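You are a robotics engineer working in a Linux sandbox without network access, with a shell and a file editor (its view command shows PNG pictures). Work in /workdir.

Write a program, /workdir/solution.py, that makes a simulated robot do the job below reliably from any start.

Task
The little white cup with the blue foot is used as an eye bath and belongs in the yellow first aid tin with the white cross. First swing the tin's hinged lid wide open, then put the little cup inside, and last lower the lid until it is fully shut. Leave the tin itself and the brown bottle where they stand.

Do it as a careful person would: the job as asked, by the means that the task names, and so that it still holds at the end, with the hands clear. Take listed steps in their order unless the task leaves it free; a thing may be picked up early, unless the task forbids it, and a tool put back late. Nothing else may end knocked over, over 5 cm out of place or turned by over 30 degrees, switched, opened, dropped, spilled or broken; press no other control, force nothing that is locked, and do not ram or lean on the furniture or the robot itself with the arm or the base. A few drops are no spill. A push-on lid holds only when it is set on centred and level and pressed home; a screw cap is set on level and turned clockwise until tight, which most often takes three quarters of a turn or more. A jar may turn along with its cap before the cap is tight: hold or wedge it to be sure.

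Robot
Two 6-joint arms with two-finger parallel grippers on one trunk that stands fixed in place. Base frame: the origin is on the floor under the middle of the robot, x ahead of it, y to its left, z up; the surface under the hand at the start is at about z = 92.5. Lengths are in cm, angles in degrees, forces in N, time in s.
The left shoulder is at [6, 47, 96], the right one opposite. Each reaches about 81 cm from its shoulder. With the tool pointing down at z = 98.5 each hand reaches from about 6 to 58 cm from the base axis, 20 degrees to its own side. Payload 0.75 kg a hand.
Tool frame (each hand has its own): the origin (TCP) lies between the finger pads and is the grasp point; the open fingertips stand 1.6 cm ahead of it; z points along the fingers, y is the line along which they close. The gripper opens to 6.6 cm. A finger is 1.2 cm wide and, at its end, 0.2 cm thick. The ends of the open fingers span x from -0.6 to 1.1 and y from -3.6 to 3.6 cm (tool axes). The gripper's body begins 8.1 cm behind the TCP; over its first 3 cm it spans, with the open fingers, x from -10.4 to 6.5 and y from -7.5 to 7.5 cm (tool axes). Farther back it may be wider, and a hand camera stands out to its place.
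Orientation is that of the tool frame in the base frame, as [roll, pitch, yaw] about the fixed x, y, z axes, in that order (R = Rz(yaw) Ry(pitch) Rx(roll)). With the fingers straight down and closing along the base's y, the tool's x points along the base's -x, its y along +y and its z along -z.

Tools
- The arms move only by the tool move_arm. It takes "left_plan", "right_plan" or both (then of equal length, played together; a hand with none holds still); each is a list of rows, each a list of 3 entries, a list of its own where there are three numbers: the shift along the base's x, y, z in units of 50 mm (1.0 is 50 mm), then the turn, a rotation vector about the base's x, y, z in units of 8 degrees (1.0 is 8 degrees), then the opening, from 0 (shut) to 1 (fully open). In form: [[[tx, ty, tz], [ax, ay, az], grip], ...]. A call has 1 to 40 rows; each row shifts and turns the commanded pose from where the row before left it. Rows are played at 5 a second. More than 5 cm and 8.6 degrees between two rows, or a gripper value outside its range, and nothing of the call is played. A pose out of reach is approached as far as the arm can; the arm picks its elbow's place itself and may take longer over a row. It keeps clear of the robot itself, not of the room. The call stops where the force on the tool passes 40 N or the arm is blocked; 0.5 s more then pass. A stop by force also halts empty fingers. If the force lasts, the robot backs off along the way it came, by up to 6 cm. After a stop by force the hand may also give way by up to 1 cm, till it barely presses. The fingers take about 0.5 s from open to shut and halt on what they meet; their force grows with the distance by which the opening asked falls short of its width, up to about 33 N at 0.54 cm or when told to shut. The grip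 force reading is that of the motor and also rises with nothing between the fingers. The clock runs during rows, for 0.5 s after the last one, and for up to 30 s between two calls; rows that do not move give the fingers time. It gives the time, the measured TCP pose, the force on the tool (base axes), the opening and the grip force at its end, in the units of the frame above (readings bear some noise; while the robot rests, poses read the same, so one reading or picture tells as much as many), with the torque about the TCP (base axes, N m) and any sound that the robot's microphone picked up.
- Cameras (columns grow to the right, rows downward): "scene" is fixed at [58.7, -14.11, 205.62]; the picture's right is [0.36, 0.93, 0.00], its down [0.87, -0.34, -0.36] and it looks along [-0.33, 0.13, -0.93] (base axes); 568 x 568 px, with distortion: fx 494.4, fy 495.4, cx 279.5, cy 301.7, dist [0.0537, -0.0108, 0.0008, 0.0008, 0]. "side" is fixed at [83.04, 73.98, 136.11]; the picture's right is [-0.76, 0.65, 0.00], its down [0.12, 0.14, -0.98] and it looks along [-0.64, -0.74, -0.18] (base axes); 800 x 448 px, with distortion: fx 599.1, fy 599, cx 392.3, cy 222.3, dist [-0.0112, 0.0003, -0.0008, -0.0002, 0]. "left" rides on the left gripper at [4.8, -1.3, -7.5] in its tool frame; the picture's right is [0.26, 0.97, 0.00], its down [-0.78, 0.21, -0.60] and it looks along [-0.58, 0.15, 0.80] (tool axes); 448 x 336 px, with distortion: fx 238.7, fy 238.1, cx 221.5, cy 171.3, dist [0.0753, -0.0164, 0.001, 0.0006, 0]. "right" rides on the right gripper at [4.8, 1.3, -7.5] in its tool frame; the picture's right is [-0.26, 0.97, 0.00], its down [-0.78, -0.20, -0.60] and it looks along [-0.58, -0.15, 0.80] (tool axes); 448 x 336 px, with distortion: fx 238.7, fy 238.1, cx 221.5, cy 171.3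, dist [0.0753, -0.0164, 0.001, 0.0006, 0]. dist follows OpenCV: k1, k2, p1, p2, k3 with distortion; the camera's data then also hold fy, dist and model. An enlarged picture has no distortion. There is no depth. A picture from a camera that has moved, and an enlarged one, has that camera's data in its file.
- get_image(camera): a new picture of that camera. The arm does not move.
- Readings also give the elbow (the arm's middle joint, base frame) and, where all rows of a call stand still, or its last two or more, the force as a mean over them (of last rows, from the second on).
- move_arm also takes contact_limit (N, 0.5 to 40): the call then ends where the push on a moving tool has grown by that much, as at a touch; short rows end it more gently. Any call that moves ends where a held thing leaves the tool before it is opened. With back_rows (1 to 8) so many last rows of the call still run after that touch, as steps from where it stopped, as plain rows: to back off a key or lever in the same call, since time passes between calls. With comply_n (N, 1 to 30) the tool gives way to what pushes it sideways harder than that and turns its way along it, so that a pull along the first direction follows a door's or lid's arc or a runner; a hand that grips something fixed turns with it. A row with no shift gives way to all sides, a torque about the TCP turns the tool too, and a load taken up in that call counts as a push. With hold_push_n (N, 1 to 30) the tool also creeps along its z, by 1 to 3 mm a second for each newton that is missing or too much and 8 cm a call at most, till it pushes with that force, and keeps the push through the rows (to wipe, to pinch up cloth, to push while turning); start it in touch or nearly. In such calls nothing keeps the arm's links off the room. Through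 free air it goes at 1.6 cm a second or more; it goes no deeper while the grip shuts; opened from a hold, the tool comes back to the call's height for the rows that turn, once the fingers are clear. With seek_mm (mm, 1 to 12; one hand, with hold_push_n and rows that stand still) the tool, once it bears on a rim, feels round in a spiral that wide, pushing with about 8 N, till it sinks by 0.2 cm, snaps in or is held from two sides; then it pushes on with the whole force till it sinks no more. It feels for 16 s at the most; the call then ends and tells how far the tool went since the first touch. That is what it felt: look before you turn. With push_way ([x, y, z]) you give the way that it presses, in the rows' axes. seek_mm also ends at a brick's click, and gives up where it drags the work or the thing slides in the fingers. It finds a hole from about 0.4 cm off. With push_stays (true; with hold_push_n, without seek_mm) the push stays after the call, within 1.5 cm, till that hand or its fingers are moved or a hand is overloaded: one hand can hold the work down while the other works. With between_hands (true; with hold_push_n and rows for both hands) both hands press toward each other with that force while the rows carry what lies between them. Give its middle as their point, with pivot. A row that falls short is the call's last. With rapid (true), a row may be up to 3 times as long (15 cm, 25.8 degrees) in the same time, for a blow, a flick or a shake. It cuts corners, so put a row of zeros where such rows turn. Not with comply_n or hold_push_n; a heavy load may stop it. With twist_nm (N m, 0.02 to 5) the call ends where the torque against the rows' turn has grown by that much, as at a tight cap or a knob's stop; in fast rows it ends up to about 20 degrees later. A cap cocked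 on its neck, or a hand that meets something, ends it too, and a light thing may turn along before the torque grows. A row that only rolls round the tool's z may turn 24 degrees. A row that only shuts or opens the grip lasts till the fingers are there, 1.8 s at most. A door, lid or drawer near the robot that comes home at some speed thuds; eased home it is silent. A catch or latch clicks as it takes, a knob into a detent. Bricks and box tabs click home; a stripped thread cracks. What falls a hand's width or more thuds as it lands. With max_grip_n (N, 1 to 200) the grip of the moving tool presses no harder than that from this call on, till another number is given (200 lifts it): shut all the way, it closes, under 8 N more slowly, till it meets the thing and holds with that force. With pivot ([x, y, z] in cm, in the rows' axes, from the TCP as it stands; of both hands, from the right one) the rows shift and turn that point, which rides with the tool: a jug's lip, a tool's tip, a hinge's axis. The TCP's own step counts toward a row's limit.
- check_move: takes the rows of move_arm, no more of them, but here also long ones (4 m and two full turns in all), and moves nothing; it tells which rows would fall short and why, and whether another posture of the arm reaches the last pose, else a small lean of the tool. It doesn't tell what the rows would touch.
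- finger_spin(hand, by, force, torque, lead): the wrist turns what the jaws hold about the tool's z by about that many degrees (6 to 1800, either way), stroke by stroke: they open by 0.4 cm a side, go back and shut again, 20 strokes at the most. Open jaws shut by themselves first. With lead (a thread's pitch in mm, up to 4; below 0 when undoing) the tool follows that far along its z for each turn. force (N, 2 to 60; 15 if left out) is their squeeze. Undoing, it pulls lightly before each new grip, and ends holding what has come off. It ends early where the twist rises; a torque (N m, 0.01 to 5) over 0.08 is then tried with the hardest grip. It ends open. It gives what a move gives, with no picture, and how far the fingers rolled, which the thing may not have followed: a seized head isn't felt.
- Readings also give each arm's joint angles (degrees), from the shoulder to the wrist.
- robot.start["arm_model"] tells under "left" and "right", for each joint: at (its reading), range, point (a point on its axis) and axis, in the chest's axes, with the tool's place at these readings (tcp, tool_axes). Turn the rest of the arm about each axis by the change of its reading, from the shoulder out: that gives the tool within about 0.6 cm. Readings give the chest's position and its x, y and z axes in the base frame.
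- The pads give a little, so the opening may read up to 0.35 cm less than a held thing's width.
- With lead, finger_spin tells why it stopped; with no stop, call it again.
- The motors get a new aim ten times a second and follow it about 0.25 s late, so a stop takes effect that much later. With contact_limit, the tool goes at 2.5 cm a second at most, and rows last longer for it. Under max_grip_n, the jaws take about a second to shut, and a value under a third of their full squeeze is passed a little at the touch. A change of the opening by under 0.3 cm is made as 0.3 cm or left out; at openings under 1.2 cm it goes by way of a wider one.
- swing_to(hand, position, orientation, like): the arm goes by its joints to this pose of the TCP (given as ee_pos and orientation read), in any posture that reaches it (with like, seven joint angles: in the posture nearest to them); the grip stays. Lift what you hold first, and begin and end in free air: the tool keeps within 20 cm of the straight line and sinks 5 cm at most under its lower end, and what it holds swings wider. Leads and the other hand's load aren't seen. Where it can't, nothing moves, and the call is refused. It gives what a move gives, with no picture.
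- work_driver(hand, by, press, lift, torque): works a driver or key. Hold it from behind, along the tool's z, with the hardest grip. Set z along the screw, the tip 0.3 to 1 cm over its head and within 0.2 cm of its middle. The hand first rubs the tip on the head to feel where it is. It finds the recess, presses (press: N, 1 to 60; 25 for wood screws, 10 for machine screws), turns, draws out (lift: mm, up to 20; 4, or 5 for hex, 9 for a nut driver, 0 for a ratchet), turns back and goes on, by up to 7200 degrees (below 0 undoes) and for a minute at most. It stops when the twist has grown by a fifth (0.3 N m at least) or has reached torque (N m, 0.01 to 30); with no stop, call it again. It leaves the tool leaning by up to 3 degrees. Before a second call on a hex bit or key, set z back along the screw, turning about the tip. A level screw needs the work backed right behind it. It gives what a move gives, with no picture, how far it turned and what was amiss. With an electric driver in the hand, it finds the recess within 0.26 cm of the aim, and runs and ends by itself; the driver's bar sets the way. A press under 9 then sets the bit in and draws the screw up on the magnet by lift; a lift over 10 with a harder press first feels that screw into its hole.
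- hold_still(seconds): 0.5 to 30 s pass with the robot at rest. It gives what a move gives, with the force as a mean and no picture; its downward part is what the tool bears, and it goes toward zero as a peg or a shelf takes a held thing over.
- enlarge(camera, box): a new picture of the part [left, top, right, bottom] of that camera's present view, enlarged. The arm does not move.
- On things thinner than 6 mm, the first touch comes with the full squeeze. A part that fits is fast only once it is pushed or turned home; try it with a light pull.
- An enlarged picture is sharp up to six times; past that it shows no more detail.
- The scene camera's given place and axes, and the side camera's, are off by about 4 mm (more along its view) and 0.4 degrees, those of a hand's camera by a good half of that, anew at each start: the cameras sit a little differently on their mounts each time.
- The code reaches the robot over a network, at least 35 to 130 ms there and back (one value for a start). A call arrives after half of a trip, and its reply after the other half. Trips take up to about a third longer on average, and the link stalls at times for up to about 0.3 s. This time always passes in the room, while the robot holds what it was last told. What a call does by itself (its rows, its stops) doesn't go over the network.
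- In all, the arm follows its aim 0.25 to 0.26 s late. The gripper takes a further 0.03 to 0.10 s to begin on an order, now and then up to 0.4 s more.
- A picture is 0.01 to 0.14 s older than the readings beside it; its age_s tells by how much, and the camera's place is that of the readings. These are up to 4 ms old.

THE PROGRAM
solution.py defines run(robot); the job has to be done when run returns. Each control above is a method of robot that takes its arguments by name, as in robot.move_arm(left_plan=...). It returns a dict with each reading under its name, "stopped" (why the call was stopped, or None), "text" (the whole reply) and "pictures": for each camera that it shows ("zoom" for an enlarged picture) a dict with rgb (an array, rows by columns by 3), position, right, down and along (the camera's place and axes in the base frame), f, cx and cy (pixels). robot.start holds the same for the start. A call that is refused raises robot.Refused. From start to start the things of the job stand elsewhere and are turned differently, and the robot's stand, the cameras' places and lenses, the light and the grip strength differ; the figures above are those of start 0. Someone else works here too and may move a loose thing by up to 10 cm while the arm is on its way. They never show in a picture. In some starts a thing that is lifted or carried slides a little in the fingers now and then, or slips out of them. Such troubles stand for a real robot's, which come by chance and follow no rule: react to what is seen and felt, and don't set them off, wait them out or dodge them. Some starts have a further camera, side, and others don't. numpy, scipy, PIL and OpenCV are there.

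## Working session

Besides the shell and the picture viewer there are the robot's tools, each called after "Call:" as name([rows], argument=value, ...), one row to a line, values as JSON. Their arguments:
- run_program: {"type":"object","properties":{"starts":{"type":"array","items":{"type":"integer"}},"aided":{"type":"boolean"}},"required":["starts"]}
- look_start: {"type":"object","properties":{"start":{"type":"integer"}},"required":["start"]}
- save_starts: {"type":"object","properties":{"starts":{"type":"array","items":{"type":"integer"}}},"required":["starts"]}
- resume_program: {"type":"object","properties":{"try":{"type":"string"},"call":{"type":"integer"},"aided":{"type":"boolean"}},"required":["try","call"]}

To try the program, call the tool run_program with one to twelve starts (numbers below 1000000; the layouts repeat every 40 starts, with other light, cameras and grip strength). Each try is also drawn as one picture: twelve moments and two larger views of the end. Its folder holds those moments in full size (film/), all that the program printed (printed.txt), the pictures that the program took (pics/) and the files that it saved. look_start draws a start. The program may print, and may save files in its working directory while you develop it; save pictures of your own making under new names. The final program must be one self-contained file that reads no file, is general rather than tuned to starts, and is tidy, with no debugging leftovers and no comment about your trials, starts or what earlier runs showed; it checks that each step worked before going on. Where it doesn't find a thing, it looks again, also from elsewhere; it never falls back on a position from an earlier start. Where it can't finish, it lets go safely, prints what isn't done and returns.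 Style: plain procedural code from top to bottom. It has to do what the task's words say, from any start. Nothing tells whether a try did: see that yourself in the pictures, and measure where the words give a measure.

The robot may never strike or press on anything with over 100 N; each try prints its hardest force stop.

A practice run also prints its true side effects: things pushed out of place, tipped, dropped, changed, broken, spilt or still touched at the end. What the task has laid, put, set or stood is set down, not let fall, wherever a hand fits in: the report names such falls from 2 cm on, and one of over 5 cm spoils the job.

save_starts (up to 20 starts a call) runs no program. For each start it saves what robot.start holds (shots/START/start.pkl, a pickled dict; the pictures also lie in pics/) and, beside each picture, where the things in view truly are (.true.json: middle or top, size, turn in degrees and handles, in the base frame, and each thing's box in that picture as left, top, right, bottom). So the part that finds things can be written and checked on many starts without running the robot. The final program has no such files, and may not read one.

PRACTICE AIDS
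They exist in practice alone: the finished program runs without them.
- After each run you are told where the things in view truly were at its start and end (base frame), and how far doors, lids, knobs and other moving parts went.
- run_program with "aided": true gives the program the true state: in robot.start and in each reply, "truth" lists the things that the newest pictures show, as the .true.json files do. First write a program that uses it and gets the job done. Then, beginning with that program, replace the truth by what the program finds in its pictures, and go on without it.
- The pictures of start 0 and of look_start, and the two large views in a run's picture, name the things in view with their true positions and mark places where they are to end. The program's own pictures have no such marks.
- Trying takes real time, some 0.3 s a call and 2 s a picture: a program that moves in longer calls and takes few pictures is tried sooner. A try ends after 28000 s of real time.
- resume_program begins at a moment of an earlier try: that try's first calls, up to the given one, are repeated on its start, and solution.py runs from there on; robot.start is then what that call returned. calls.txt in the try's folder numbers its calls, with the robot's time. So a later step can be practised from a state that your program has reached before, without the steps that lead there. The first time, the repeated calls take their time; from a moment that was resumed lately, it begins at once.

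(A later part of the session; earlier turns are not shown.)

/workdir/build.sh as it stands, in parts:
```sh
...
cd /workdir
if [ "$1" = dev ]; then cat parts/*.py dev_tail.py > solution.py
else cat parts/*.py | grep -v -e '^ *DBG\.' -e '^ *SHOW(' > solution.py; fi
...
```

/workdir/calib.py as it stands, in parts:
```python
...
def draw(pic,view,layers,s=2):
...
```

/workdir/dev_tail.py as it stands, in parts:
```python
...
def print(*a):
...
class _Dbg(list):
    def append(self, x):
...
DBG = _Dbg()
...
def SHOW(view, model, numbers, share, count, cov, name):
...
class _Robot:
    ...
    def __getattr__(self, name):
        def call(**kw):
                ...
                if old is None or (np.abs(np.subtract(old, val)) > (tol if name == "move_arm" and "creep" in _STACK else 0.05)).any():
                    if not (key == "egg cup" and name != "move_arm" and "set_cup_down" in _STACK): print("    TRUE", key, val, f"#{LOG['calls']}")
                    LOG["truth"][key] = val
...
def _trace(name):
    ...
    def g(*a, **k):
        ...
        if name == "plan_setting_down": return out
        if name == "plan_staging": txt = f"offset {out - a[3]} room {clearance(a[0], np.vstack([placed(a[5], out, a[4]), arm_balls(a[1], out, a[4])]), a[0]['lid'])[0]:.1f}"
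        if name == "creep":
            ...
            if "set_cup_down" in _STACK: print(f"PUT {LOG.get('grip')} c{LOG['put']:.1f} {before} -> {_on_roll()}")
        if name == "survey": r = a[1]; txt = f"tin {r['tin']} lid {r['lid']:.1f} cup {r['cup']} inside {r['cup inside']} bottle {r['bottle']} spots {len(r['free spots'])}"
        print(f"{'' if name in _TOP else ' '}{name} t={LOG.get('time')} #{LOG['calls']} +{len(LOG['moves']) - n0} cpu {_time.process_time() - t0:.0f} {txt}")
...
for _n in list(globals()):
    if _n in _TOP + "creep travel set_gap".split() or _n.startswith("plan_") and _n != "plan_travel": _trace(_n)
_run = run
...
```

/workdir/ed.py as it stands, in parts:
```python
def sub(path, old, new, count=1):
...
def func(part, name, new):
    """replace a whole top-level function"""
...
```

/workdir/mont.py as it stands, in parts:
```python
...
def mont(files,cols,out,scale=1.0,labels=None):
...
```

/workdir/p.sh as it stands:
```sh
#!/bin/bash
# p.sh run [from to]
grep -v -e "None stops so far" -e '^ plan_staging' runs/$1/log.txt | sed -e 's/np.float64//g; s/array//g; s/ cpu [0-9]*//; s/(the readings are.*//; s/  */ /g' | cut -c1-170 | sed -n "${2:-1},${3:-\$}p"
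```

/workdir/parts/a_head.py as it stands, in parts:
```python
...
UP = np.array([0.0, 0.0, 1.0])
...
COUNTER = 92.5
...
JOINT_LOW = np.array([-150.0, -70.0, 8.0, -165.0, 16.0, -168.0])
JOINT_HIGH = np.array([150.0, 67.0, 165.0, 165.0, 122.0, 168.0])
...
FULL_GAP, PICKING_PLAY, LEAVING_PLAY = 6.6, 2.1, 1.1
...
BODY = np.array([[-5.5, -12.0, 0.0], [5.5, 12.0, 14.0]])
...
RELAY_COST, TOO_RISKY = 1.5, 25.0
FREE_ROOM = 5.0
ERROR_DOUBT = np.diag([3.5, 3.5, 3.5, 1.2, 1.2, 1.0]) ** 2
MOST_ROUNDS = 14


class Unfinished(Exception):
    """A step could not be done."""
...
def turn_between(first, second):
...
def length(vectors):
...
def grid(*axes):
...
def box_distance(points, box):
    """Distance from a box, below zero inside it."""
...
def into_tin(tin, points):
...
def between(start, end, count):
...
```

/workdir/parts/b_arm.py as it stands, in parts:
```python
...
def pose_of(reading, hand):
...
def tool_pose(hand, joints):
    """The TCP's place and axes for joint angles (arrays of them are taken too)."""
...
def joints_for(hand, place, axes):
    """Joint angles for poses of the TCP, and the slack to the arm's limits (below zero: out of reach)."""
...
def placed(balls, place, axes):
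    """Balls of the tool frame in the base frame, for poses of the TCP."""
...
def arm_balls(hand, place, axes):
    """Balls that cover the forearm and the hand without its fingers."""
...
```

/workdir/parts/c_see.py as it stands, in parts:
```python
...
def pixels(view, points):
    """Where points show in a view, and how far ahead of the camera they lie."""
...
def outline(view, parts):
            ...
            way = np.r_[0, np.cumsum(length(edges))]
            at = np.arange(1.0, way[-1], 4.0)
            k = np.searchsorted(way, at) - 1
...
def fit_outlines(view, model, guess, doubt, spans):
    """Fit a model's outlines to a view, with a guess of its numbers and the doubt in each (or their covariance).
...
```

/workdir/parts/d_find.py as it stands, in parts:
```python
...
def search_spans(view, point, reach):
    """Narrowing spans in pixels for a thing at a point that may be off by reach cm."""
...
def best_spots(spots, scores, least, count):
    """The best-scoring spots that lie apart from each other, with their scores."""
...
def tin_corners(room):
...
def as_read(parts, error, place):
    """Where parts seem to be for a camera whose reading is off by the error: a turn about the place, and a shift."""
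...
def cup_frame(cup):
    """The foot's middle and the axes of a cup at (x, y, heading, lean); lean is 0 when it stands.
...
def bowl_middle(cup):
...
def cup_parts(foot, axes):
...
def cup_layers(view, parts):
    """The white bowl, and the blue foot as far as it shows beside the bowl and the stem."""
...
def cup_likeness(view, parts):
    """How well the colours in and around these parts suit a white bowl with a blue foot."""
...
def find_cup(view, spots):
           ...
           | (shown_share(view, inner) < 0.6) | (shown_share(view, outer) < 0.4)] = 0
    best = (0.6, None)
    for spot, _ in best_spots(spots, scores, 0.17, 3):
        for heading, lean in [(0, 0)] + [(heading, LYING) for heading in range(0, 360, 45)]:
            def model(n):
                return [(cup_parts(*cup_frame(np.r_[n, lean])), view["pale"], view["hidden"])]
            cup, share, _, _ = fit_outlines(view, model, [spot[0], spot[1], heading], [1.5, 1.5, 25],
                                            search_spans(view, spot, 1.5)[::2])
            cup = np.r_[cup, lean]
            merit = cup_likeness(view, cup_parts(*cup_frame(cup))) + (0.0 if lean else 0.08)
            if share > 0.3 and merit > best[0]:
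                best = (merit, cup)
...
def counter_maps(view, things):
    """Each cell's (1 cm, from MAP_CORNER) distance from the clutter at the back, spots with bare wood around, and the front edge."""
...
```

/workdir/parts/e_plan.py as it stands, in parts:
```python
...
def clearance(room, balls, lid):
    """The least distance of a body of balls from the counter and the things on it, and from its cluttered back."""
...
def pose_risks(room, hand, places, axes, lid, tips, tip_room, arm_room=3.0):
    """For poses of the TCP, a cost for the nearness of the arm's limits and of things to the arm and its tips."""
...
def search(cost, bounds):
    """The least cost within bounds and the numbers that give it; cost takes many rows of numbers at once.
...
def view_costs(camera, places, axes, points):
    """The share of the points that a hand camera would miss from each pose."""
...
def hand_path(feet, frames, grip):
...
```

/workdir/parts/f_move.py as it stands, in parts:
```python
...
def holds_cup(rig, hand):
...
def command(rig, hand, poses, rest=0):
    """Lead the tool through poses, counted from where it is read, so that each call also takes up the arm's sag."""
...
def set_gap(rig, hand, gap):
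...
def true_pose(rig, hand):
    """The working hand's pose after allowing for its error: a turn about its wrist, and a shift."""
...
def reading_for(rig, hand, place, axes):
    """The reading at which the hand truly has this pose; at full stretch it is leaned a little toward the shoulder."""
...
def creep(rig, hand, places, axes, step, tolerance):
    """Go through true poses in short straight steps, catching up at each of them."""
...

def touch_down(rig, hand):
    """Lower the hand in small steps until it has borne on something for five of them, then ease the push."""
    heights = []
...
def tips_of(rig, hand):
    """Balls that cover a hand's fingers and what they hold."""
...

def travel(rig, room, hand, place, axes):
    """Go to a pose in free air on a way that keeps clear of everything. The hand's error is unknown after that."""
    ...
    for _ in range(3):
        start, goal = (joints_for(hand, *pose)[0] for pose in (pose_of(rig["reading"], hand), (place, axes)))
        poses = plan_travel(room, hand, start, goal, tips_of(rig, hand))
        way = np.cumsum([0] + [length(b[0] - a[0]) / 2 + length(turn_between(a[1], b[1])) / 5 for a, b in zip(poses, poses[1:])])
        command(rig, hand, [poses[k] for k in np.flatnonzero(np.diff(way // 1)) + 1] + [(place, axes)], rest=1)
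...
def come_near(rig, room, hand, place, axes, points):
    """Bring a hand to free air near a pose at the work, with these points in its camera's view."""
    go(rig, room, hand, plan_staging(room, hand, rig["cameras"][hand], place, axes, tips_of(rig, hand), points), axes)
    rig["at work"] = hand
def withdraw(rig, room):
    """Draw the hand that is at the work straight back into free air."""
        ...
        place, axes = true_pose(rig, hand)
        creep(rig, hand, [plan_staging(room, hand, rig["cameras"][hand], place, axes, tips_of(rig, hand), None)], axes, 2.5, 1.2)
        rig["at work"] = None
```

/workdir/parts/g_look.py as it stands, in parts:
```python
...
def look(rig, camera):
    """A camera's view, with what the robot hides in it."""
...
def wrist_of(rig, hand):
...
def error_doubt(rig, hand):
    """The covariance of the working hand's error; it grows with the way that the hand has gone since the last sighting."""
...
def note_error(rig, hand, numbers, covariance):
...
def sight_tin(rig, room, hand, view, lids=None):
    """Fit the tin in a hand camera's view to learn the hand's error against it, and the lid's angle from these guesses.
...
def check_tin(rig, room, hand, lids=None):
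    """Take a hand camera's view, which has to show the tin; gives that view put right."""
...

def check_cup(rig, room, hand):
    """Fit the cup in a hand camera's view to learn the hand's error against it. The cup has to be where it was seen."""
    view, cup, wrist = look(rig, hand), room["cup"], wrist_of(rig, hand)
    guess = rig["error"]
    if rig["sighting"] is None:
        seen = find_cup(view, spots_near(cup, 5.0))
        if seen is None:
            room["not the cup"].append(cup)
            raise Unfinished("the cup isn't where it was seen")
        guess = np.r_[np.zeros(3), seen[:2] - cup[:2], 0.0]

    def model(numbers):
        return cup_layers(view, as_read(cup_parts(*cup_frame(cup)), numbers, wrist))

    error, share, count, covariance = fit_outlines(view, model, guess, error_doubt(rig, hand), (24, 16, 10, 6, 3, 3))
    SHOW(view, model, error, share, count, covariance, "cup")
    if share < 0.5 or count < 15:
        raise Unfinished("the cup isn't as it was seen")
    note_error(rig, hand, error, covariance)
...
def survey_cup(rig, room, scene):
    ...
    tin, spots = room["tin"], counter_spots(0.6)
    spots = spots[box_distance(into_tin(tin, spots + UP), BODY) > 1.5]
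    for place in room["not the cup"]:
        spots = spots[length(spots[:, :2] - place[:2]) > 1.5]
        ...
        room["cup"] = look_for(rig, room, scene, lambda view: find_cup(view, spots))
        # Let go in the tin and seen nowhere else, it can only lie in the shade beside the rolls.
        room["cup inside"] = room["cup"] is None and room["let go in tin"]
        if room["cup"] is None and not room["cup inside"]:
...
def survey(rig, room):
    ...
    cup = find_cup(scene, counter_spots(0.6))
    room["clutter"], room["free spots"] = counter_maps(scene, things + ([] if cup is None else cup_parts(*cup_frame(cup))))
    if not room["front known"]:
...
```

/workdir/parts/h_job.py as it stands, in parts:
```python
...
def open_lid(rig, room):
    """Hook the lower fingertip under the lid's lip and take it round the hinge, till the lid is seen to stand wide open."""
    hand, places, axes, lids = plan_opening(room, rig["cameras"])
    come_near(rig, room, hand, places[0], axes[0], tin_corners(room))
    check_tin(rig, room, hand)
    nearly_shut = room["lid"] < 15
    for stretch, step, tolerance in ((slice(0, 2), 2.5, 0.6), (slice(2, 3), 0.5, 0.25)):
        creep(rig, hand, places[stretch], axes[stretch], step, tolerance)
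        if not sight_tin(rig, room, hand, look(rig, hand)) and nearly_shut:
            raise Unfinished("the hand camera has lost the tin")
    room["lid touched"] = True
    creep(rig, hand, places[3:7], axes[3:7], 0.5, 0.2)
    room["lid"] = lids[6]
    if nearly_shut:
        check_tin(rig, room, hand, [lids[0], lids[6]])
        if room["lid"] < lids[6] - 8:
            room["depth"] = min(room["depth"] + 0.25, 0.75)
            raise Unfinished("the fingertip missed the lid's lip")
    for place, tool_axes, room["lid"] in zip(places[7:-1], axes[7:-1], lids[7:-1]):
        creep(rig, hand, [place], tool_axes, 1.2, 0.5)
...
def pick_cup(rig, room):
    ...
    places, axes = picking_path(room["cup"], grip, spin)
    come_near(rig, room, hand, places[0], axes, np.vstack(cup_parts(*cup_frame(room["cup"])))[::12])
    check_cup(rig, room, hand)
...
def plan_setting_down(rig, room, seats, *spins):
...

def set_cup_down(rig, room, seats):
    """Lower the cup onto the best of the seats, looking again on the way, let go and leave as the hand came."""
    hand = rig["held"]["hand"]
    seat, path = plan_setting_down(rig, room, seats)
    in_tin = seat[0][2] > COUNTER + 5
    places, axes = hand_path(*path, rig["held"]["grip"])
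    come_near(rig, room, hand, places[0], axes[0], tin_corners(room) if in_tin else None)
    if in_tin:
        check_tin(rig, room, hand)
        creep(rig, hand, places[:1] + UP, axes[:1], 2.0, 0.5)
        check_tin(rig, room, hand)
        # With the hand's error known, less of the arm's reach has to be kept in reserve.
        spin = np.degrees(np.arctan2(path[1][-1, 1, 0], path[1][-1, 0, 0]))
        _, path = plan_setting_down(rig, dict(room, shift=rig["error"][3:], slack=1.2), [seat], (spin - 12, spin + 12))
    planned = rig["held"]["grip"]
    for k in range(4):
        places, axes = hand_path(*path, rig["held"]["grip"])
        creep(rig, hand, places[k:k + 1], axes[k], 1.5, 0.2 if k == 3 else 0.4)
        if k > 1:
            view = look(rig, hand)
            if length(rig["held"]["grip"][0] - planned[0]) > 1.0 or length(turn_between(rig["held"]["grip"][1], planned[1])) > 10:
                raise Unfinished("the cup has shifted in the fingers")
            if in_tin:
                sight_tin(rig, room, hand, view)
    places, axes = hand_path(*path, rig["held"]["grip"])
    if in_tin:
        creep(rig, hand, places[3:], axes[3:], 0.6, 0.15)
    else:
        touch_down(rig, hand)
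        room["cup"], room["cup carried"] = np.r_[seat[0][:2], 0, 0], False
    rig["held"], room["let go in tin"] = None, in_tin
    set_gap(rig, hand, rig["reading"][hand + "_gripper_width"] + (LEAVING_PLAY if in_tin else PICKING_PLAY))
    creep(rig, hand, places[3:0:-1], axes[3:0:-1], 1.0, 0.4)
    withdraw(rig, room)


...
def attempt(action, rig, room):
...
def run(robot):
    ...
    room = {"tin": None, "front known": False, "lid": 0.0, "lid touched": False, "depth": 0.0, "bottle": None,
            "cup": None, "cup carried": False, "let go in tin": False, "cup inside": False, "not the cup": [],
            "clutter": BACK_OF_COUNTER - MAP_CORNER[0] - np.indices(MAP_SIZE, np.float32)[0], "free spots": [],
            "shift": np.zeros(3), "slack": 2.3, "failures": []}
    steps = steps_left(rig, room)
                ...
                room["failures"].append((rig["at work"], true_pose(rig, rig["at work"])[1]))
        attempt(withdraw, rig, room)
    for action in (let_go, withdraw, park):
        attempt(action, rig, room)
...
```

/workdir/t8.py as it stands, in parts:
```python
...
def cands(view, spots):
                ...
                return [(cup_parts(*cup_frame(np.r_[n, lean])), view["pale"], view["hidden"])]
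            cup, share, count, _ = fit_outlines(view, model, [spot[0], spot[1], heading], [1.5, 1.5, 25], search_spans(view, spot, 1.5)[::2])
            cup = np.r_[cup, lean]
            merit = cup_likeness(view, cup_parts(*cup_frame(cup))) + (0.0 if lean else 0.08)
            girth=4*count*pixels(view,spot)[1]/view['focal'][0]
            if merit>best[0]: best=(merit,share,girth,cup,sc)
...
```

```bash
cd /workdir && export OMP_NUM_THREADS=1; python - <<'EOF'
from ed import *
sub("d",'''    best = (0.6, None)
    for spot, _ in best_spots(spots, scores, 0.17, 3):
''','''    best = (0.5, None)
    for spot, _ in best_spots(spots, scores, 0.17, 4):
''')
sub("d",'''            cup, share, _, _ = fit_outlines(view, model, [spot[0], spot[1], heading], [1.5, 1.5, 25],
                                            search_spans(view, spot, 1.5)[::2])
            cup = np.r_[cup, lean]
''','''            cup, share, count, _ = fit_outlines(view, model, [spot[0], spot[1], heading], [1.5, 1.5, 25],
                                                search_spans(view, spot, 1.5)[::2])
            cup, girth = np.r_[cup, lean], OUTLINE_STEP * count * pixels(view, spot)[1] / view["focal"][0]
''')
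sub("d","            if share > 0.3 and merit > best[0]:","            if girth > 9 and merit + share > 1.2 and merit > best[0]:")
sub("c","np.arange(1.0, way[-1], 4.0)","np.arange(1.0, way[-1], OUTLINE_STEP)")
sub("a","MOST_ROUNDS = 14\n","MOST_ROUNDS = 20\n\n# Pixels between the samples of an outline\nOUTLINE_STEP = 4.0\n")
EOF
cat > t13.py <<'EOF'
# first sightings of the cup: multi-start fit vs. the log
from rp import *
import re,sys,glob
def first(rig,room,hand,view,offs,spans):
    cup,wrist=room['cup'],wrist_of(rig,hand)
    def model(numbers): return cup_layers(view, as_read(cup_parts(*cup_frame(cup)), numbers, wrist))
    fits=[fit_outlines(view, model, np.r_[0,0,0,g], ERROR_DOUBT, spans) for g in offs]
    return fits,model
ims=[];lab=[]
for run in sorted(glob.glob('runs/019_*'))[int(sys.argv[1])::2]:
    run=run[5:]; L=load(run); txt=open(f'runs/{run}/log.txt').read()
    for f in L['fits']:
        if f['state'][2][:1]!=['pick_cup'] or f['state'][0]['sighting'] is not None or f['state'][0]['held']: continue
        rig,room,_=at(L,f['call']); hand=list(f['pictures'])[0]; view=calib.look(rig,hand)
        t=[x['centre'] for x in f['truth'] if x['name']=='egg cup']
        d=length(room['cup'][:2]-t[0][:2]) if t else 99
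        fits,model=first(rig,room,hand,view,grid((0,-2.5,2.5),(0,-2.5,2.5),[0]),(24,16,10,6,3,3))
        b=max(fits,key=lambda f:f[1]**2*f[2]); parts=as_read(cup_parts(*cup_frame(room['cup'])),b[0],wrist_of(rig,hand))
        later=re.findall(r"FIT \d+ cup (\[.*?\]) share (\S+).*#(\d+)",txt); later=[l for l in later if f['call']<int(l[2])<f['call']+16][:1]
        print(run[9:],f['call'],f"d {d:.1f} best {b[0]} sh {b[1]:.2f} n {b[2]} like {cup_likeness(view,parts):.2f} agree {sum(abs(x[1]-b[1])<0.06 for x in fits)}",later[0][:2] if later else '',flush=True)
        ims.append(draw(view['pic'],view,model(b[0]),1)); lab.append(f"{run[9:]} {f['call']}")
pickle.dump((ims,lab),open(f'v/f{sys.argv[1]}.pkl','wb'))
EOF
(python t13.py 0 > v/a.txt & python t13.py 1 > v/b.txt; wait); cat v/a.txt v/b.txt | sed 's/  */ /g'; python - <<'EOF'
import pickle
from mont import mont
a=pickle.load(open('v/f0.pkl','rb'));b=pickle.load(open('v/f1.pkl','rb'))
mont(a[0]+b[0],8,'v/m.png',0.52,a[1]+b[1])
EOF
```

```text
40 126 d 0.4 best [ 1.42 -1.47 1.1 0.76 0.13 -0.3 ] sh 0.86 n 59 like 1.02 agree 2 ('[ 1.12 -2.44 0.96 1.14 0.06 -0.05]', '0.90')
42 98 d 1.0 best [ 1. 0.39 -0.4 -0.49 0.63 0.17] sh 0.84 n 59 like 0.95 agree 2 ('[ 1.21 0.57 -0.12 -0.51 0.81 0.07]', '0.85')
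51 70 d 1.0 best [ 2.27 1.47 -1.14 -0.88 0.26 0.28] sh 0.93 n 68 like 1.12 agree 1 ('[ 2.51 1.63 -1.81 -0.97 0.09 0.09]', '0.93')
51 114 d 34.7 best [-0.4 -0.79 -0.96 -2.61 -2.32 -0.08] sh 0.22 n 13 like 0.30 agree 6 
51 130 d 2.6 best [ 0.65 -0.29 -4.12 0.1 -0.1 -0.23] sh 0.93 n 71 like 1.24 agree 1 ('[ 1.78 1.78 -4.82 -0.71 0.7 -0.36]', '0.82')
51 220 d 1.0 best [ 1.98 1.82 -1.47 -1.07 0.06 0.22] sh 0.90 n 66 like 1.12 agree 2 ('[ 2.14 2.09 -1.69 -1.15 0.04 -0.02]', '0.93')
51 252 d 1.0 best [ 2.25 0.66 -1.43 -0.65 -0.37 -0.04] sh 0.98 n 54 like 0.88 agree 2 ('[ 1.94 1.8 -0.37 -1.45 -0.26 -0.22]', '0.88')
51 281 d 0.9 best [ 1.87 2.22 1.19 -2.09 -0.59 -0.36] sh 1.00 n 44 like 0.91 agree 1 ('[ 0.62 0.31 0.6 -1.16 -1.63 -0.67]', '0.54')
51 326 d 1.0 best [ 1.62 1.26 -0.88 -0.85 0.3 0.33] sh 0.81 n 60 like 1.21 agree 1 ('[ 2.15 1.65 -1.26 -1. 0.21 0.11]', '0.84')
51 425 d 1.0 best [ 2.08 1.72 -0.96 -0.93 0.25 0.26] sh 0.93 n 69 like 1.21 agree 1 ('[ 2.31 1.86 -1.81 -0.97 -0.01 0.11]', '0.90')
51 535 d 1.0 best [ 1.06 -0.49 -3.39 -0.41 -1.47 0.39] sh 0.81 n 62 like 1.22 agree 3 ('[ 0.73 -1.68 -0.29 0.38 -0.37 0.87]', '0.83')
51 545 d 1.0 best [ 0.7 -0.72 -3.37 -0.05 -1.66 0.48] sh 0.86 n 68 like 0.99 agree 3 ('[ 0.94 -1.55 -0.68 0.24 -0.54 0.66]', '0.88')
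63 113 d 0.6 best [-1.09 3.4 -1.14 -1.93 -0.93 -0.58] sh 0.75 n 49 like 0.85 agree 1 
63 121 d 0.6 best [-3.49 2.46 0.57 -0.81 -1.81 0.35] sh 0.84 n 58 like 1.14 agree 1 
63 129 d 0.5 best [-1.04 3.24 -1.2 -1.95 -0.74 -0.52] sh 0.69 n 46 like 0.86 agree 2 ('[-2.85 1.91 1.7 -0.39 -1.22 0.32]', '0.81')
63 137 d 0.6 best [-3.34 2.04 0.34 -0.74 -1.83 0.39] sh 0.81 n 56 like 1.11 agree 1 ('[-3.25 2.55 1.64 -0.59 -1.38 0.12]', '0.82')
63 219 d 0.6 best [-2.92 2.02 -0.37 -0.37 -2.32 0.1 ] sh 0.98 n 83 like 1.17 agree 2 ('[-3.07 1.88 1.89 -0.38 -1.48 0. ]', '0.92')
69 122 d 0.5 best [ 0.49 0.68 -0.25 0.22 -0.1 0.04] sh 1.00 n 71 like 0.91 agree 2 ('[ 0.09 -0. -0.11 0.54 -0.28 0.11]', '0.00')
69 139 d 0.4 best [ 0.72 0.99 0.14 0.05 -0.04 0.16] sh 1.00 n 70 like 0.89 agree 3 ('[ 1.06 0.98 -0.22 -0.01 0.09 0.09]', '1.00')
69 219 d 0.5 best [-1.21 2.94 2.61 -0.47 -0.69 0.08] sh 0.92 n 72 like 1.17 agree 2 ('[-2.16 2.82 2.18 -0.53 -1.18 0.16]', '0.90')
75 79 d 0.3 best [ 0.15 -0.45 0.21 -0.12 -0.02 -0.15] sh 0.90 n 56 like 0.90 agree 2 ('[-1.11 -2.05 -0.05 0.65 -0.66 -0.11]', '0.84')
75 155 d 0.3 best [ 0.73 -2.09 -1.05 0.62 -0.1 0.23] sh 0.81 n 64 like 1.00 agree 1 ('[ 0.22 -2.99 -0.65 1.13 -0.48 0.69]', '0.74')
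75 163 d 0.3 best [ 1.78 -1.58 -1.01 0.42 0.2 0.09] sh 0.86 n 69 like 1.06 agree 1 ('[ 1.35 -2.45 -0.52 0.82 0.13 0.3 ]', '0.85')
41 98 d 1.5 best [ 1.89 -1.32 0.7 1.86 0.24 0.2 ] sh 0.85 n 63 like 0.89 agree 2 ('[ 1.77 -1.03 -1.03 1.5 -0.24 0.14]', '0.82')
46 153 d 0.9 best [ 0.16 -1.5 -2.3 0.87 0.19 0.23] sh 0.77 n 59 like 1.06 agree 2 ('[-0.64 -2.5 -0.03 1.9 0.12 0.59]', '0.75')
46 226 d 66.6 best [ 0.81 -1.36 0.02 -0.09 -0.03 -0.07] sh 0.22 n 17 like 0.43 agree 3 
46 235 d 68.5 best [ 1.58 0.7 0.99 -2.47 2.12 0.11] sh 0.27 n 18 like 0.48 agree 2 
46 244 d 65.6 best [ 0.71 0.7 0.47 0.11 -0.07 0.03] sh 0.31 n 17 like 0.68 agree 2 
54 194 d 0.3 best [ 2.38 0.93 0.37 -0.16 2.28 0.06] sh 0.93 n 38 like 1.22 agree 1 ('[ 0.84 0.61 -0.38 0.59 2.08 0.09]', '0.58')
54 202 d 0.3 best [ 1.21 2.61 1.51 -2.2 2.33 0.19] sh 0.86 n 43 like 1.14 agree 3 ('[ 3.17 2.73 -1.86 -0.97 1.49 0.2 ]', '0.99')
54 276 d 6.8 best [ 0.69 1.83 1.23 4.33 2.55 -0.78] sh 0.88 n 56 like 0.89 agree 1 ('[ 1.72 -0. -0.07 5.58 2.8 -0.05]', '0.98')
54 364 d 63.0 best [-1.47 1.52 -1.43 -2.31 2.9 0.18] sh 0.25 n 12 like 0.42 agree 2 
65 88 d 42.6 best [ 0.58 -0.67 0.16 -2.58 -0.15 -0.14] sh 0.14 n 10 like 0.30 agree 9 ('[-0.67 1.4 0.49 -0.1 -1.27 0.28]', '0.54')
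65 101 d 0.3 best [-0.37 2.47 2.01 -0.58 -0.36 0.54] sh 0.83 n 54 like 1.01 agree 1 ('[-1.79 2.44 1.52 -0.82 -1.06 0.65]', '0.81')
65 186 d 0.3 best [-1.33 0.91 -0.24 -0. -0.28 -0.67] sh 0.98 n 57 like 0.93 agree 1 
65 286 d 48.2 best [-0.37 0.04 -0.33 -0.01 -2.4 -0.02] sh 0.12 n 9 like 0.31 agree 9 
70 156 d 0.4 best [-1.17 -0.04 -0.6 -0.32 -0.87 0.4 ] sh 0.87 n 59 like 0.90 agree 3 ('[ 0.1 0.36 0.14 -0.26 -0.21 0.04]', '0.91')
70 231 d 0.3 best [ 2.06 -0.86 -0.41 0.09 0.24 0.09] sh 0.83 n 59 like 0.84 agree 1 ('[ 1.56 -0.7 -0.88 -0.26 -0.12 0.29]', '0.86')
70 239 d 0.3 best [ 1.73 -0.48 -0.01 -0.11 0.11 0.24] sh 0.84 n 58 like 0.83 agree 2 ('[ 2. -0.98 -1.11 -0.27 0.09 0.11]', '0.95')
77 76 d 0.6 best [-0.26 0.82 -0.52 -0.64 -1.61 0.62] sh 0.90 n 69 like 1.11 agree 2 ('[ 0.02 1.08 0.44 -0.44 -1.38 0.32]', '0.86')
77 85 d 0.6 best [-0.33 1.22 -0.4 -0.66 -1.74 0.35] sh 0.86 n 64 like 0.95 agree 2 ('[-0. 1.22 1.09 -0.33 -1.15 0.28]', '0.96')
```

View /workdir/v/m.png

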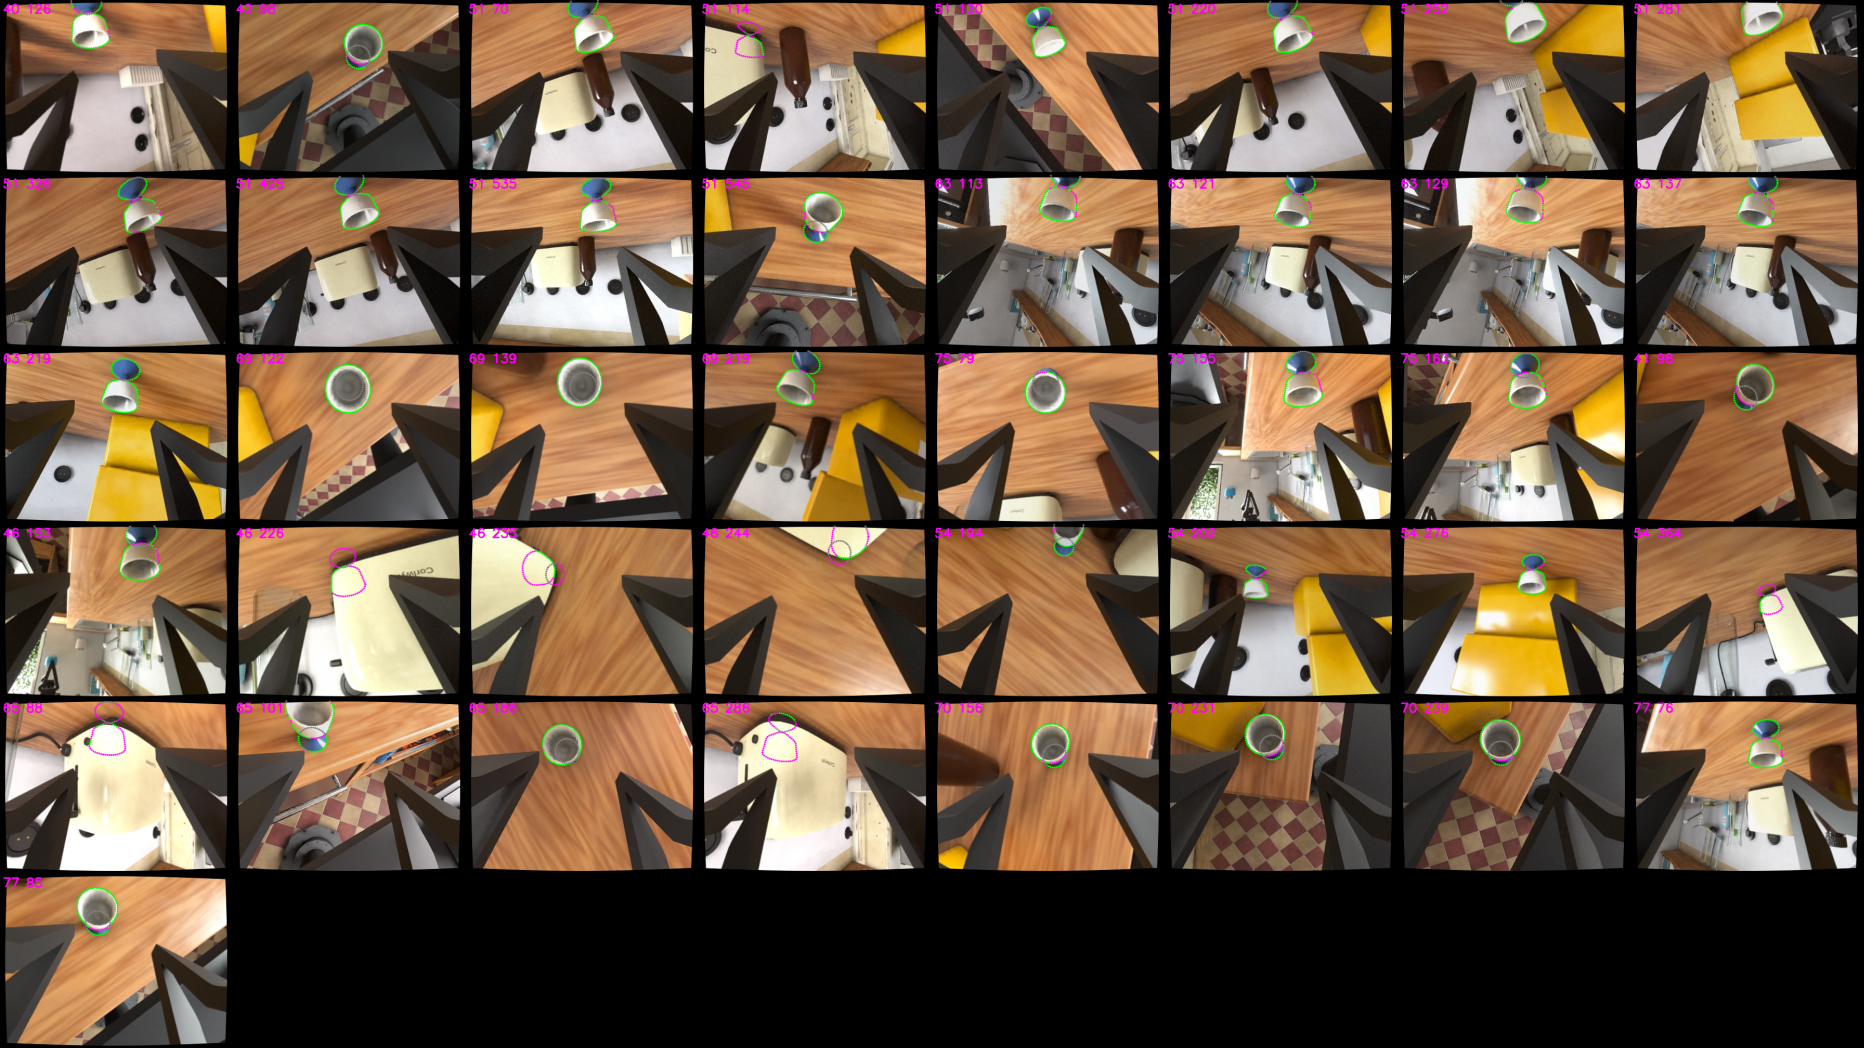

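```bash
cd /workdir && export OMP_NUM_THREADS=1; python - <<'EOF'
from ed import *
func("g","check_cup",'''
def check_cup(rig, room, hand):
    """Fit the cup in a hand camera's view to learn the hand's error against it. The cup has to be where it was seen."""
    view, cup, wrist = look(rig, hand), room["cup"], wrist_of(rig, hand)

    def model(numbers):
        return cup_layers(view, as_read(cup_parts(*cup_frame(cup)), numbers, wrist))

    offsets = np.linspace(-3, 3, 5)
    guesses = grid([0], [0], [0], offsets, offsets, [0]) if rig["sighting"] is None else [rig["error"]]
    fits = [fit_outlines(view, model, guess, error_doubt(rig, hand), (24, 16, 10, 6, 3, 3)) for guess in guesses]
    error, share, count, covariance = max(fits, key=lambda fit: fit[1] ** 2 * fit[2])
    SHOW(view, model, error, share, count, covariance, "cup")
    if share < 0.5 or count < 15 or length(error[3:]) > 4.5:
        room["not the cup"].append(cup)
        raise Unfinished("the cup isn't where it was seen")
    note_error(rig, hand, error, covariance)
''')
sub("g",'''    spots = spots[box_distance(into_tin(tin, spots + UP), BODY) > 1.5]
''','''    spots = spots[(box_distance(into_tin(tin, spots + UP), BODY) > 1.5) & (spots[:, 0] > room["edge"] - 1)]
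''')
sub("g",'''        # Let go in the tin and seen nowhere else, it can only lie in the shade beside the rolls.
        room["cup inside"] = room["cup"] is None and room["let go in tin"]''','''        # Last held in the tin's mouth and seen nowhere else, it can only lie in the shade beside the rolls.
        room["cup inside"] = room["cup"] is None and room["cup in mouth"]''')
sub("g",'''    room["clutter"], room["free spots"] = counter_maps(scene, things + ([] if cup is None else cup_parts(*cup_frame(cup))))''',
'''    things += [] if cup is None else cup_parts(*cup_frame(cup))
    room["clutter"], room["free spots"], room["edge"] = counter_maps(scene, things)''')

# travel and staging planners move next to their users
func("e","plan_travel","")
func("e","plan_staging","")
sub("f",'''def travel(rig, room, hand, place, axes):''','''def moving_risks(rig, room, hand, places, axes, wanted):
    """Risks for a hand with whatever it holds. The cup is kept over the counter, where it isn't lost if it slips."""
    overhang = np.clip((room["edge"] + 5 - places[..., 0]) / 7, 0, 1)
    return pose_risks(room, hand, places, axes, room["lid"], tips_of(rig, hand), wanted) + 0.3 * holds_cup(rig, hand) * overhang


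def plan_travel(rig, room, hand, place, axes):
    """Poses that lead by the joints to a pose, raised on the way as far as the things in between need."""
    start, goal = (joints_for(hand, *pose)[0] for pose in (pose_of(rig["reading"], hand), (place, axes)))
    paths = []
    for early, shoulder, elbow, level in grid((0, 0.15, 0.33), (5, 0, -5, -10, -17, -26), (-20, -10, 0, 10, 20), (0, 1)):
        detour = np.array([0, shoulder, elbow, 0, -level * (shoulder + elbow), 0])
        first, second = (np.clip(start + share * (goal - start) + detour, JOINT_LOW + 4, JOINT_HIGH - 4)
                         for share in (early, 1 - early))
        paths.append(np.vstack([between(start, first, 8), between(first, second, 24), between(second, goal, 8)]))
    places, axes = tool_pose(hand, np.array(paths))
    risks = moving_risks(rig, room, hand, places, axes, FREE_ROOM + 1)
    best = np.argmin(risks.max(axis=1) + 3 * risks.mean(axis=1) + 0.02 * length(np.diff(places, axis=1)).sum(axis=1))
    if risks[best].max() > max(TOO_RISKY, risks[best, 0] + 1, risks[best, -1] + 1):
        raise Unfinished(f"there is no free way for the {hand} arm")
    return list(zip(places[best], axes[best]))


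def plan_staging(rig, room, hand, place, axes, points):
    """A place in free air with a view of the points, joined by a clear straight way to a pose close to the work."""
    def cost(offsets):
        way = place + offsets[:, None] * np.linspace(0.1, 1.0, 7)[:, None]
        return (2 * moving_risks(rig, room, hand, way, axes, 1.5).mean(axis=1)
                + 2 * moving_risks(rig, room, hand, way[:, -1], axes, FREE_ROOM)
                + 3 * view_costs(rig["cameras"][hand], way[:, -1], axes, points) + 0.08 * length(offsets))
    return place + search(cost, [(-16, 16), (-16, 16), (-5, 16)])[1]


def travel(rig, room, hand, place, axes):''')
sub("f",'''        start, goal = (joints_for(hand, *pose)[0] for pose in (pose_of(rig["reading"], hand), (place, axes)))
        poses = plan_travel(room, hand, start, goal, tips_of(rig, hand))
''','''        poses = plan_travel(rig, room, hand, place, axes)
''')
sub("f",'plan_staging(room, hand, rig["cameras"][hand], place, axes, tips_of(rig, hand), points)','plan_staging(rig, room, hand, place, axes, points)')
sub("f",'plan_staging(room, hand, rig["cameras"][hand], place, axes, tips_of(rig, hand), None)','plan_staging(rig, room, hand, place, axes, None)')
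func("f","touch_down",'''
def touch_down(rig, hand, place, axes):
    """Lower the hand in small steps to a true pose; if it bears on something before, ease the push.

    It is never raised on the way: the joints stick and slip, so it would only hunt up and down.
    """
    place, axes = reading_for(rig, hand, place, axes)
    heights = [pose_of(rig["reading"], hand)[0][2]]
    while heights[-1] > place[2] + 0.1:
        if len(heights) > 7 and heights[-8] - heights[-1] < 0.3:
            command(rig, hand, [(pose_of(rig["reading"], hand)[0] + 0.9 * UP, axes)])
            break
        command(rig, hand, [(np.r_[place[:2], heights[-1] - drop], axes) for drop in (0.06, 0.12, 0.18, 0.24)])
        heights.append(pose_of(rig["reading"], hand)[0][2])
    DBG.append(("heights", np.array(heights) - place[2]))
''')

sub("h",'''    nearly_shut = room["lid"] < 15
    for stretch, step, tolerance in ((slice(0, 2), 2.5, 0.6), (slice(2, 3), 0.5, 0.25)):
        creep(rig, hand, places[stretch], axes[stretch], step, tolerance)
        if not sight_tin(rig, room, hand, look(rig, hand)) and nearly_shut:
            raise Unfinished("the hand camera has lost the tin")
''','''    for stretch, step, tolerance in ((slice(0, 1), 2.5, 0.8), (slice(1, 2), 2.5, 0.6), (slice(2, 3), 0.5, 0.25)):
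        creep(rig, hand, places[stretch], axes[stretch], step, tolerance)
        sight_tin(rig, room, hand, look(rig, hand))
''')
sub("h",'''    if nearly_shut:
        check_tin(rig, room, hand, [lids[0], lids[6]])
        if room["lid"] < lids[6] - 8:
            room["depth"] = min(room["depth"] + 0.25, 0.75)
            raise Unfinished("the fingertip missed the lid's lip")
''','''    if lids[0] < 15 and sight_tin(rig, room, hand, look(rig, hand), [lids[0], lids[6]]) and room["lid"] < lids[6] - 8:
        raise Unfinished("the fingertip missed the lid's lip")
''')
sub("h",'''    room["lid touched"] = True
    creep(rig, hand, places[3:7], axes[3:7], 0.5, 0.2)
''','''    room["lid touched"], room["depth"] = True, min(room["depth"] + 0.2, 0.6)
    creep(rig, hand, places[3:7], axes[3:7], 0.5, 0.2)
''')
sub("h",'''till the lid is seen to stand wide open."""''','''till the lid is seen to stand wide open.

    Should that fail, the fingertip reaches a little deeper the next time.
    """''')
sub("h",'''np.vstack(cup_parts(*cup_frame(room["cup"])))[::12])''','''bowl_middle(room["cup"]) + grid((-3.5, 3.5), (-3.5, 3.5), (-4.5, 2.0)))''')
func("h","set_cup_down",'''
def set_cup_down(rig, room, seats):
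    """Lower the cup onto the best of the seats, looking again on the way, let go and leave as the hand came."""
    hand, room["cup in mouth"] = rig["held"]["hand"], False
    seat, path = plan_setting_down(rig, room, seats)
    in_tin = seat[0][2] > COUNTER + 5
    places, axes = hand_path(*path, rig["held"]["grip"])
    come_near(rig, room, hand, places[0], axes[0], tin_corners(room) if in_tin else None)
    if in_tin:
        check_tin(rig, room, hand)
        for place in between(true_pose(rig, hand)[0], places[0] + UP, 3)[1:]:
            creep(rig, hand, [place], axes[0], 2.0, 0.5)
            sight_tin(rig, room, hand, look(rig, hand))
        # With the hand's error known, less of the arm's reach has to be kept in reserve.
        spin = np.degrees(np.arctan2(path[1][-1, 1, 0], path[1][-1, 0, 0]))
        _, path = plan_setting_down(rig, dict(room, shift=rig["error"][3:], slack=1.2), [seat], (spin - 12, spin + 12))
    planned, room["cup in mouth"] = rig["held"]["grip"], in_tin
    for k in range(4):
        places, axes = hand_path(*path, rig["held"]["grip"])
        creep(rig, hand, places[k:k + 1], axes[k], 1.5, 0.4)
        if k > 1:
            view = look(rig, hand)
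            if length(rig["held"]["grip"][0] - planned[0]) > 1.0 or length(turn_between(rig["held"]["grip"][1], planned[1])) > 10:
                raise Unfinished("the cup has shifted in the fingers")
            if in_tin:
                sight_tin(rig, room, hand, view)
    places, axes = hand_path(*path, rig["held"]["grip"])
    touch_down(rig, hand, places[4] - (0.0 if in_tin else 4.0) * UP, axes[4])
    if not in_tin:
        room["cup"], room["cup carried"] = np.r_[seat[0][:2], 0, 0], False
    rig["held"] = None
    set_gap(rig, hand, rig["reading"][hand + "_gripper_width"] + (LEAVING_PLAY if in_tin else PICKING_PLAY))
    creep(rig, hand, places[3:0:-1], axes[3:0:-1], 1.0, 0.4)
    withdraw(rig, room)
''')
sub("h",'''    touch_down(rig, hand)
    room["lid"] = 0.0''','''    place, tool_axes = true_pose(rig, hand)
    touch_down(rig, hand, place - 6 * UP, tool_axes)
    room["lid"] = 0.0''')
sub("h",'"let go in tin": False','"cup in mouth": False')
sub("h",'"free spots": [],\n','"free spots": [], "edge": 0.0,\n')
sub("h",'''        attempt(withdraw, rig, room)
    for action''','''        if not attempt(withdraw, rig, room):
            attempt(withdraw, rig, room)
    for action''')
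sub("dev_tail.py",'''        if name == "plan_staging": txt = f"offset {out - a[3]} room {clearance(a[0], np.vstack([placed(a[5], out, a[4]), arm_balls(a[1], out, a[4])]), a[0]['lid'])[0]:.1f}"''',
'''        if name == "plan_staging": txt = f"offset {out - a[3]} room {clearance(a[1], np.vstack([placed(tips_of(a[0], a[2]), out, a[4]), arm_balls(a[2], out, a[4])]), a[1]['lid'])[0]:.1f}"''')
sub("dev_tail.py","spots {len(r['free spots'])}","spots {len(r['free spots'])} edge {r['edge']}")
EOF
cat t_plan.py | head -60; for r in 40 46 54 70 69; do ./p.sh 019_start$r | grep -B7 "^open_lid RAISED" | cut -c1-140; done
```

```text
from calib import *
import calib,time
W=pickle.load(open('worlds.pkl','rb'))
CAMS={'left':(np.array([4.8,-1.3,-7.5]),np.array([-.58,.15,.8])),'right':(np.array([4.8,1.3,-7.5]),np.array([-.58,-.15,.8]))}
CAMS={h:(m,(a-0.15*d)/np.linalg.norm(a-0.15*d)) for (h,(m,a)),d in zip(CAMS.items(),(np.array([-.78,.21,-.6]),np.array([-.78,-.2,-.6])))}
def hpr(A,yaw=0):
    z=A[:,2];h=np.degrees(np.arctan2(z[1],z[0]));p=np.degrees(np.arcsin(-z[2]))
    M=aim(h,p,0).T@A;r=np.degrees(np.arctan2(M[1,0],M[0,0]))
    return f"{(h-yaw+180)%360-180:4.0f} {p:2.0f} {r:4.0f}"
def world(s,lid):
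    return dict(W[s],lid=lid,shift=np.zeros(3),slack=2.3,failures=[])
def margins(room,hand,P,A,lid,tips):
    A=np.broadcast_to(A,P.shape+(3,))
    return f"slack {joints_for(hand,P,A)[1].min():.1f} arm {clearance(room,arm_balls(hand,P,A),lid)[0].min():.1f} tip {clearance(room,placed(tips,P,A),lid)[0].min():.1f} back {clearance(room,arm_balls(hand,P,A),lid)[1].min():.1f}"
np.set_printoptions(precision=1)
if __name__=='__main__':
  for s in map(int,sys.argv[2:]) if sys.argv[2:] else range(40):
    o=f"{s:2d} tin {W[s]['tin'].round(0)} "
    for w in sys.argv[1]:
        t0=time.time();calib.DBG.clear()
        try:
            if w=='o':
                room=world(s,0.);h,P,A,L=plan_opening(room,CAMS);b=min(calib.DBG[:-1],key=lambda d:d[2]);o+=f"| open {h[0]} {b[1]} {b[3]} "+margins(room,h,P,A,L,finger_balls(FULL_GAP,b[1]))
            if w=='c':
                room=world(s,WIDE_OPEN);h,g,spin,seats=plan_carrying(room);c=calib.DBG[-1]
                l,_,seat,path=plan_lowering(room,h,[x[None] for x in g],np.zeros(1),seats);n=calib.DBG[-1][2];calib.DBG.append(c)
                P,A=hand_path(*path,g)
                o+=f"| cup {room['cup'][:2].round(0)} {h[0]} {hpr(A[-1])} {'RELAY '+str(seats[0][0][:2]) if len(seats)==1 else int(n[1])} {n[3:]} l={l:.1f} "+margins(dict(room,cup=None),h,P,A,96,finger_balls(LOOSE_GAP))
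            if w=='s':
                room=dict(world(s,WIDE_OPEN),cup=None);h,P,A,L=plan_shutting(room,CAMS);b=min(calib.DBG[:-1],key=lambda d:d[1]);o+=f"| shut {h[0]} {b[2]} "+margins(room,h,P,A,L,finger_balls(0,1,-1))
        except Unfinished as e: o+='| FAIL '+w+str(min(calib.DBG[:-1],key=lambda d:d[-2]))
        o+=f" c={calib.DBG[-1]:.1f} {time.time()-t0:.0f}s "
    print(o,flush=True)
 TRUE first aid tin lid (2.6,) #24
 TRUE first aid tin lid (5.0,) #26
 TRUE first aid tin lid (10.6,) #28
 TRUE first aid tin lid (12.8,) #36
 creep t=44.7 #40 +23 off 0.43 at [ 40.83 9.93 112.45] hpr(-134,2,-94)
 TRUE first aid tin (34.1, 10.1, 99.5, 0, 107.0) #41
 FIT 5 tin [-1.75 -3.23 0.35 0.84 0.83 0.41 12.39] share 0.38 21/94 26/27 sd [0.5 0.5 0.4 0.2 0.1 0.2 0.7] #41
open_lid RAISED the hand camera doesn't show the tin where it was seen t=44.7 #41 
 TRUE first aid tin lid (4.0,) #46
 TRUE first aid tin lid (6.3,) #47
 TRUE first aid tin lid (11.3,) #48
 creep t=77.8 #60 +26 off 0.19 at [ 54.13 35.44 112.44] hpr(-78,-1,96)
 TRUE first aid tin lid (12.4,) #61
 TRUE first aid tin (56.2, 21.8, 99.5, 0, 124.0) #61
 FIT 6 tin [ 1.22 -0.55 -1.22 0.29 -0.55 0.09 11.75] share 0.42 33/78 0/0 sd [0.6 0.7 0.7 0.3 0.2 0.3 1.3] #61
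open_lid RAISED the hand camera doesn't show the tin where it was seen t=77.8 #61 
 TRUE first aid tin (58.5, 12.8, 99.5, 0, 118.0) #69
 TRUE first aid tin lid (5.0,) #75
 TRUE first aid tin lid (6.7,) #84
 TRUE first aid tin lid (10.0,) #91
 TRUE first aid tin lid (12.5,) #93
 creep t=155.3 #93 +33 off 0.13 at [ 58.07 25.09 112.51] hpr(-72,2,94)
 FIT 11 tin [ 0.65 -0.52 -2.28 -0.65 0.59 -0.22 13.06] share 0.39 42/114 18/42 sd [0.4 0.5 0.4 0.2 0.1 0.2 0.5] #94
open_lid RAISED the hand camera doesn't show the tin where it was seen t=155.3 #94 
 TRUE first aid tin lid (7.3,) #45
 TRUE first aid tin lid (9.9,) #48
 TRUE first aid tin lid (11.7,) #50
 creep t=63.7 #50 +22 off 0.11 at [ 45.74 8.78 112.62] hpr(-96,5,-88)
 TRUE first aid tin lid (12.3,) #51
 TRUE first aid tin (47.5, -0.4, 99.5, 0, 149.0) #51
 FIT 6 tin [-0.53 -4.21 -3.07 -0.64 -0.06 -0.09 -0.09] share 0.04 4/86 0/3 sd [0.6 0.6 0.5 0.2 0.2 0.3 4.8] #51
open_lid RAISED the hand camera doesn't show the tin where it was seen t=63.7 #51 
 TRUE medicine bottle (62.0, -10.3, 101.0, 0, 0) #4
 travel t=16.8 #5 +2 left off 0.14 at [ 43.05 18.56 107.78] hpr(-55,7,-89)
 FIT 2 tin [-3.25 1. 3.85 0.89 -1.87 0.22 -0. ] share 0.65 93/133 44/76 sd [0.4 0.6 0.5 0.3 0.3 0.3 0. ] #6
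 creep t=22.8 #13 +7 off 0.10 at [ 50.74 13.74 106.59] hpr(-55,7,-89)
 FIT 3 tin [-3.51 1.43 2.92 0.45 -2.3 -0.01 -0. ] share 0.77 92/134 41/83 sd [0.2 0.3 0.2 0.1 0.1 0.1 0. ] #14
 creep t=27.0 #19 +5 off 0.13 at [ 51.88 12.36 107.47] hpr(-55,7,-89)
 FIT 4 tin [-3.42 1.44 3. 0.45 -2.29 -0.04 -0. ] share 0.29 11/81 35/75 sd [0.3 0.3 0.4 0.1 0.1 0.1 0. ] #20
open_lid RAISED the hand camera has lost the tin t=27.0 #20 
```

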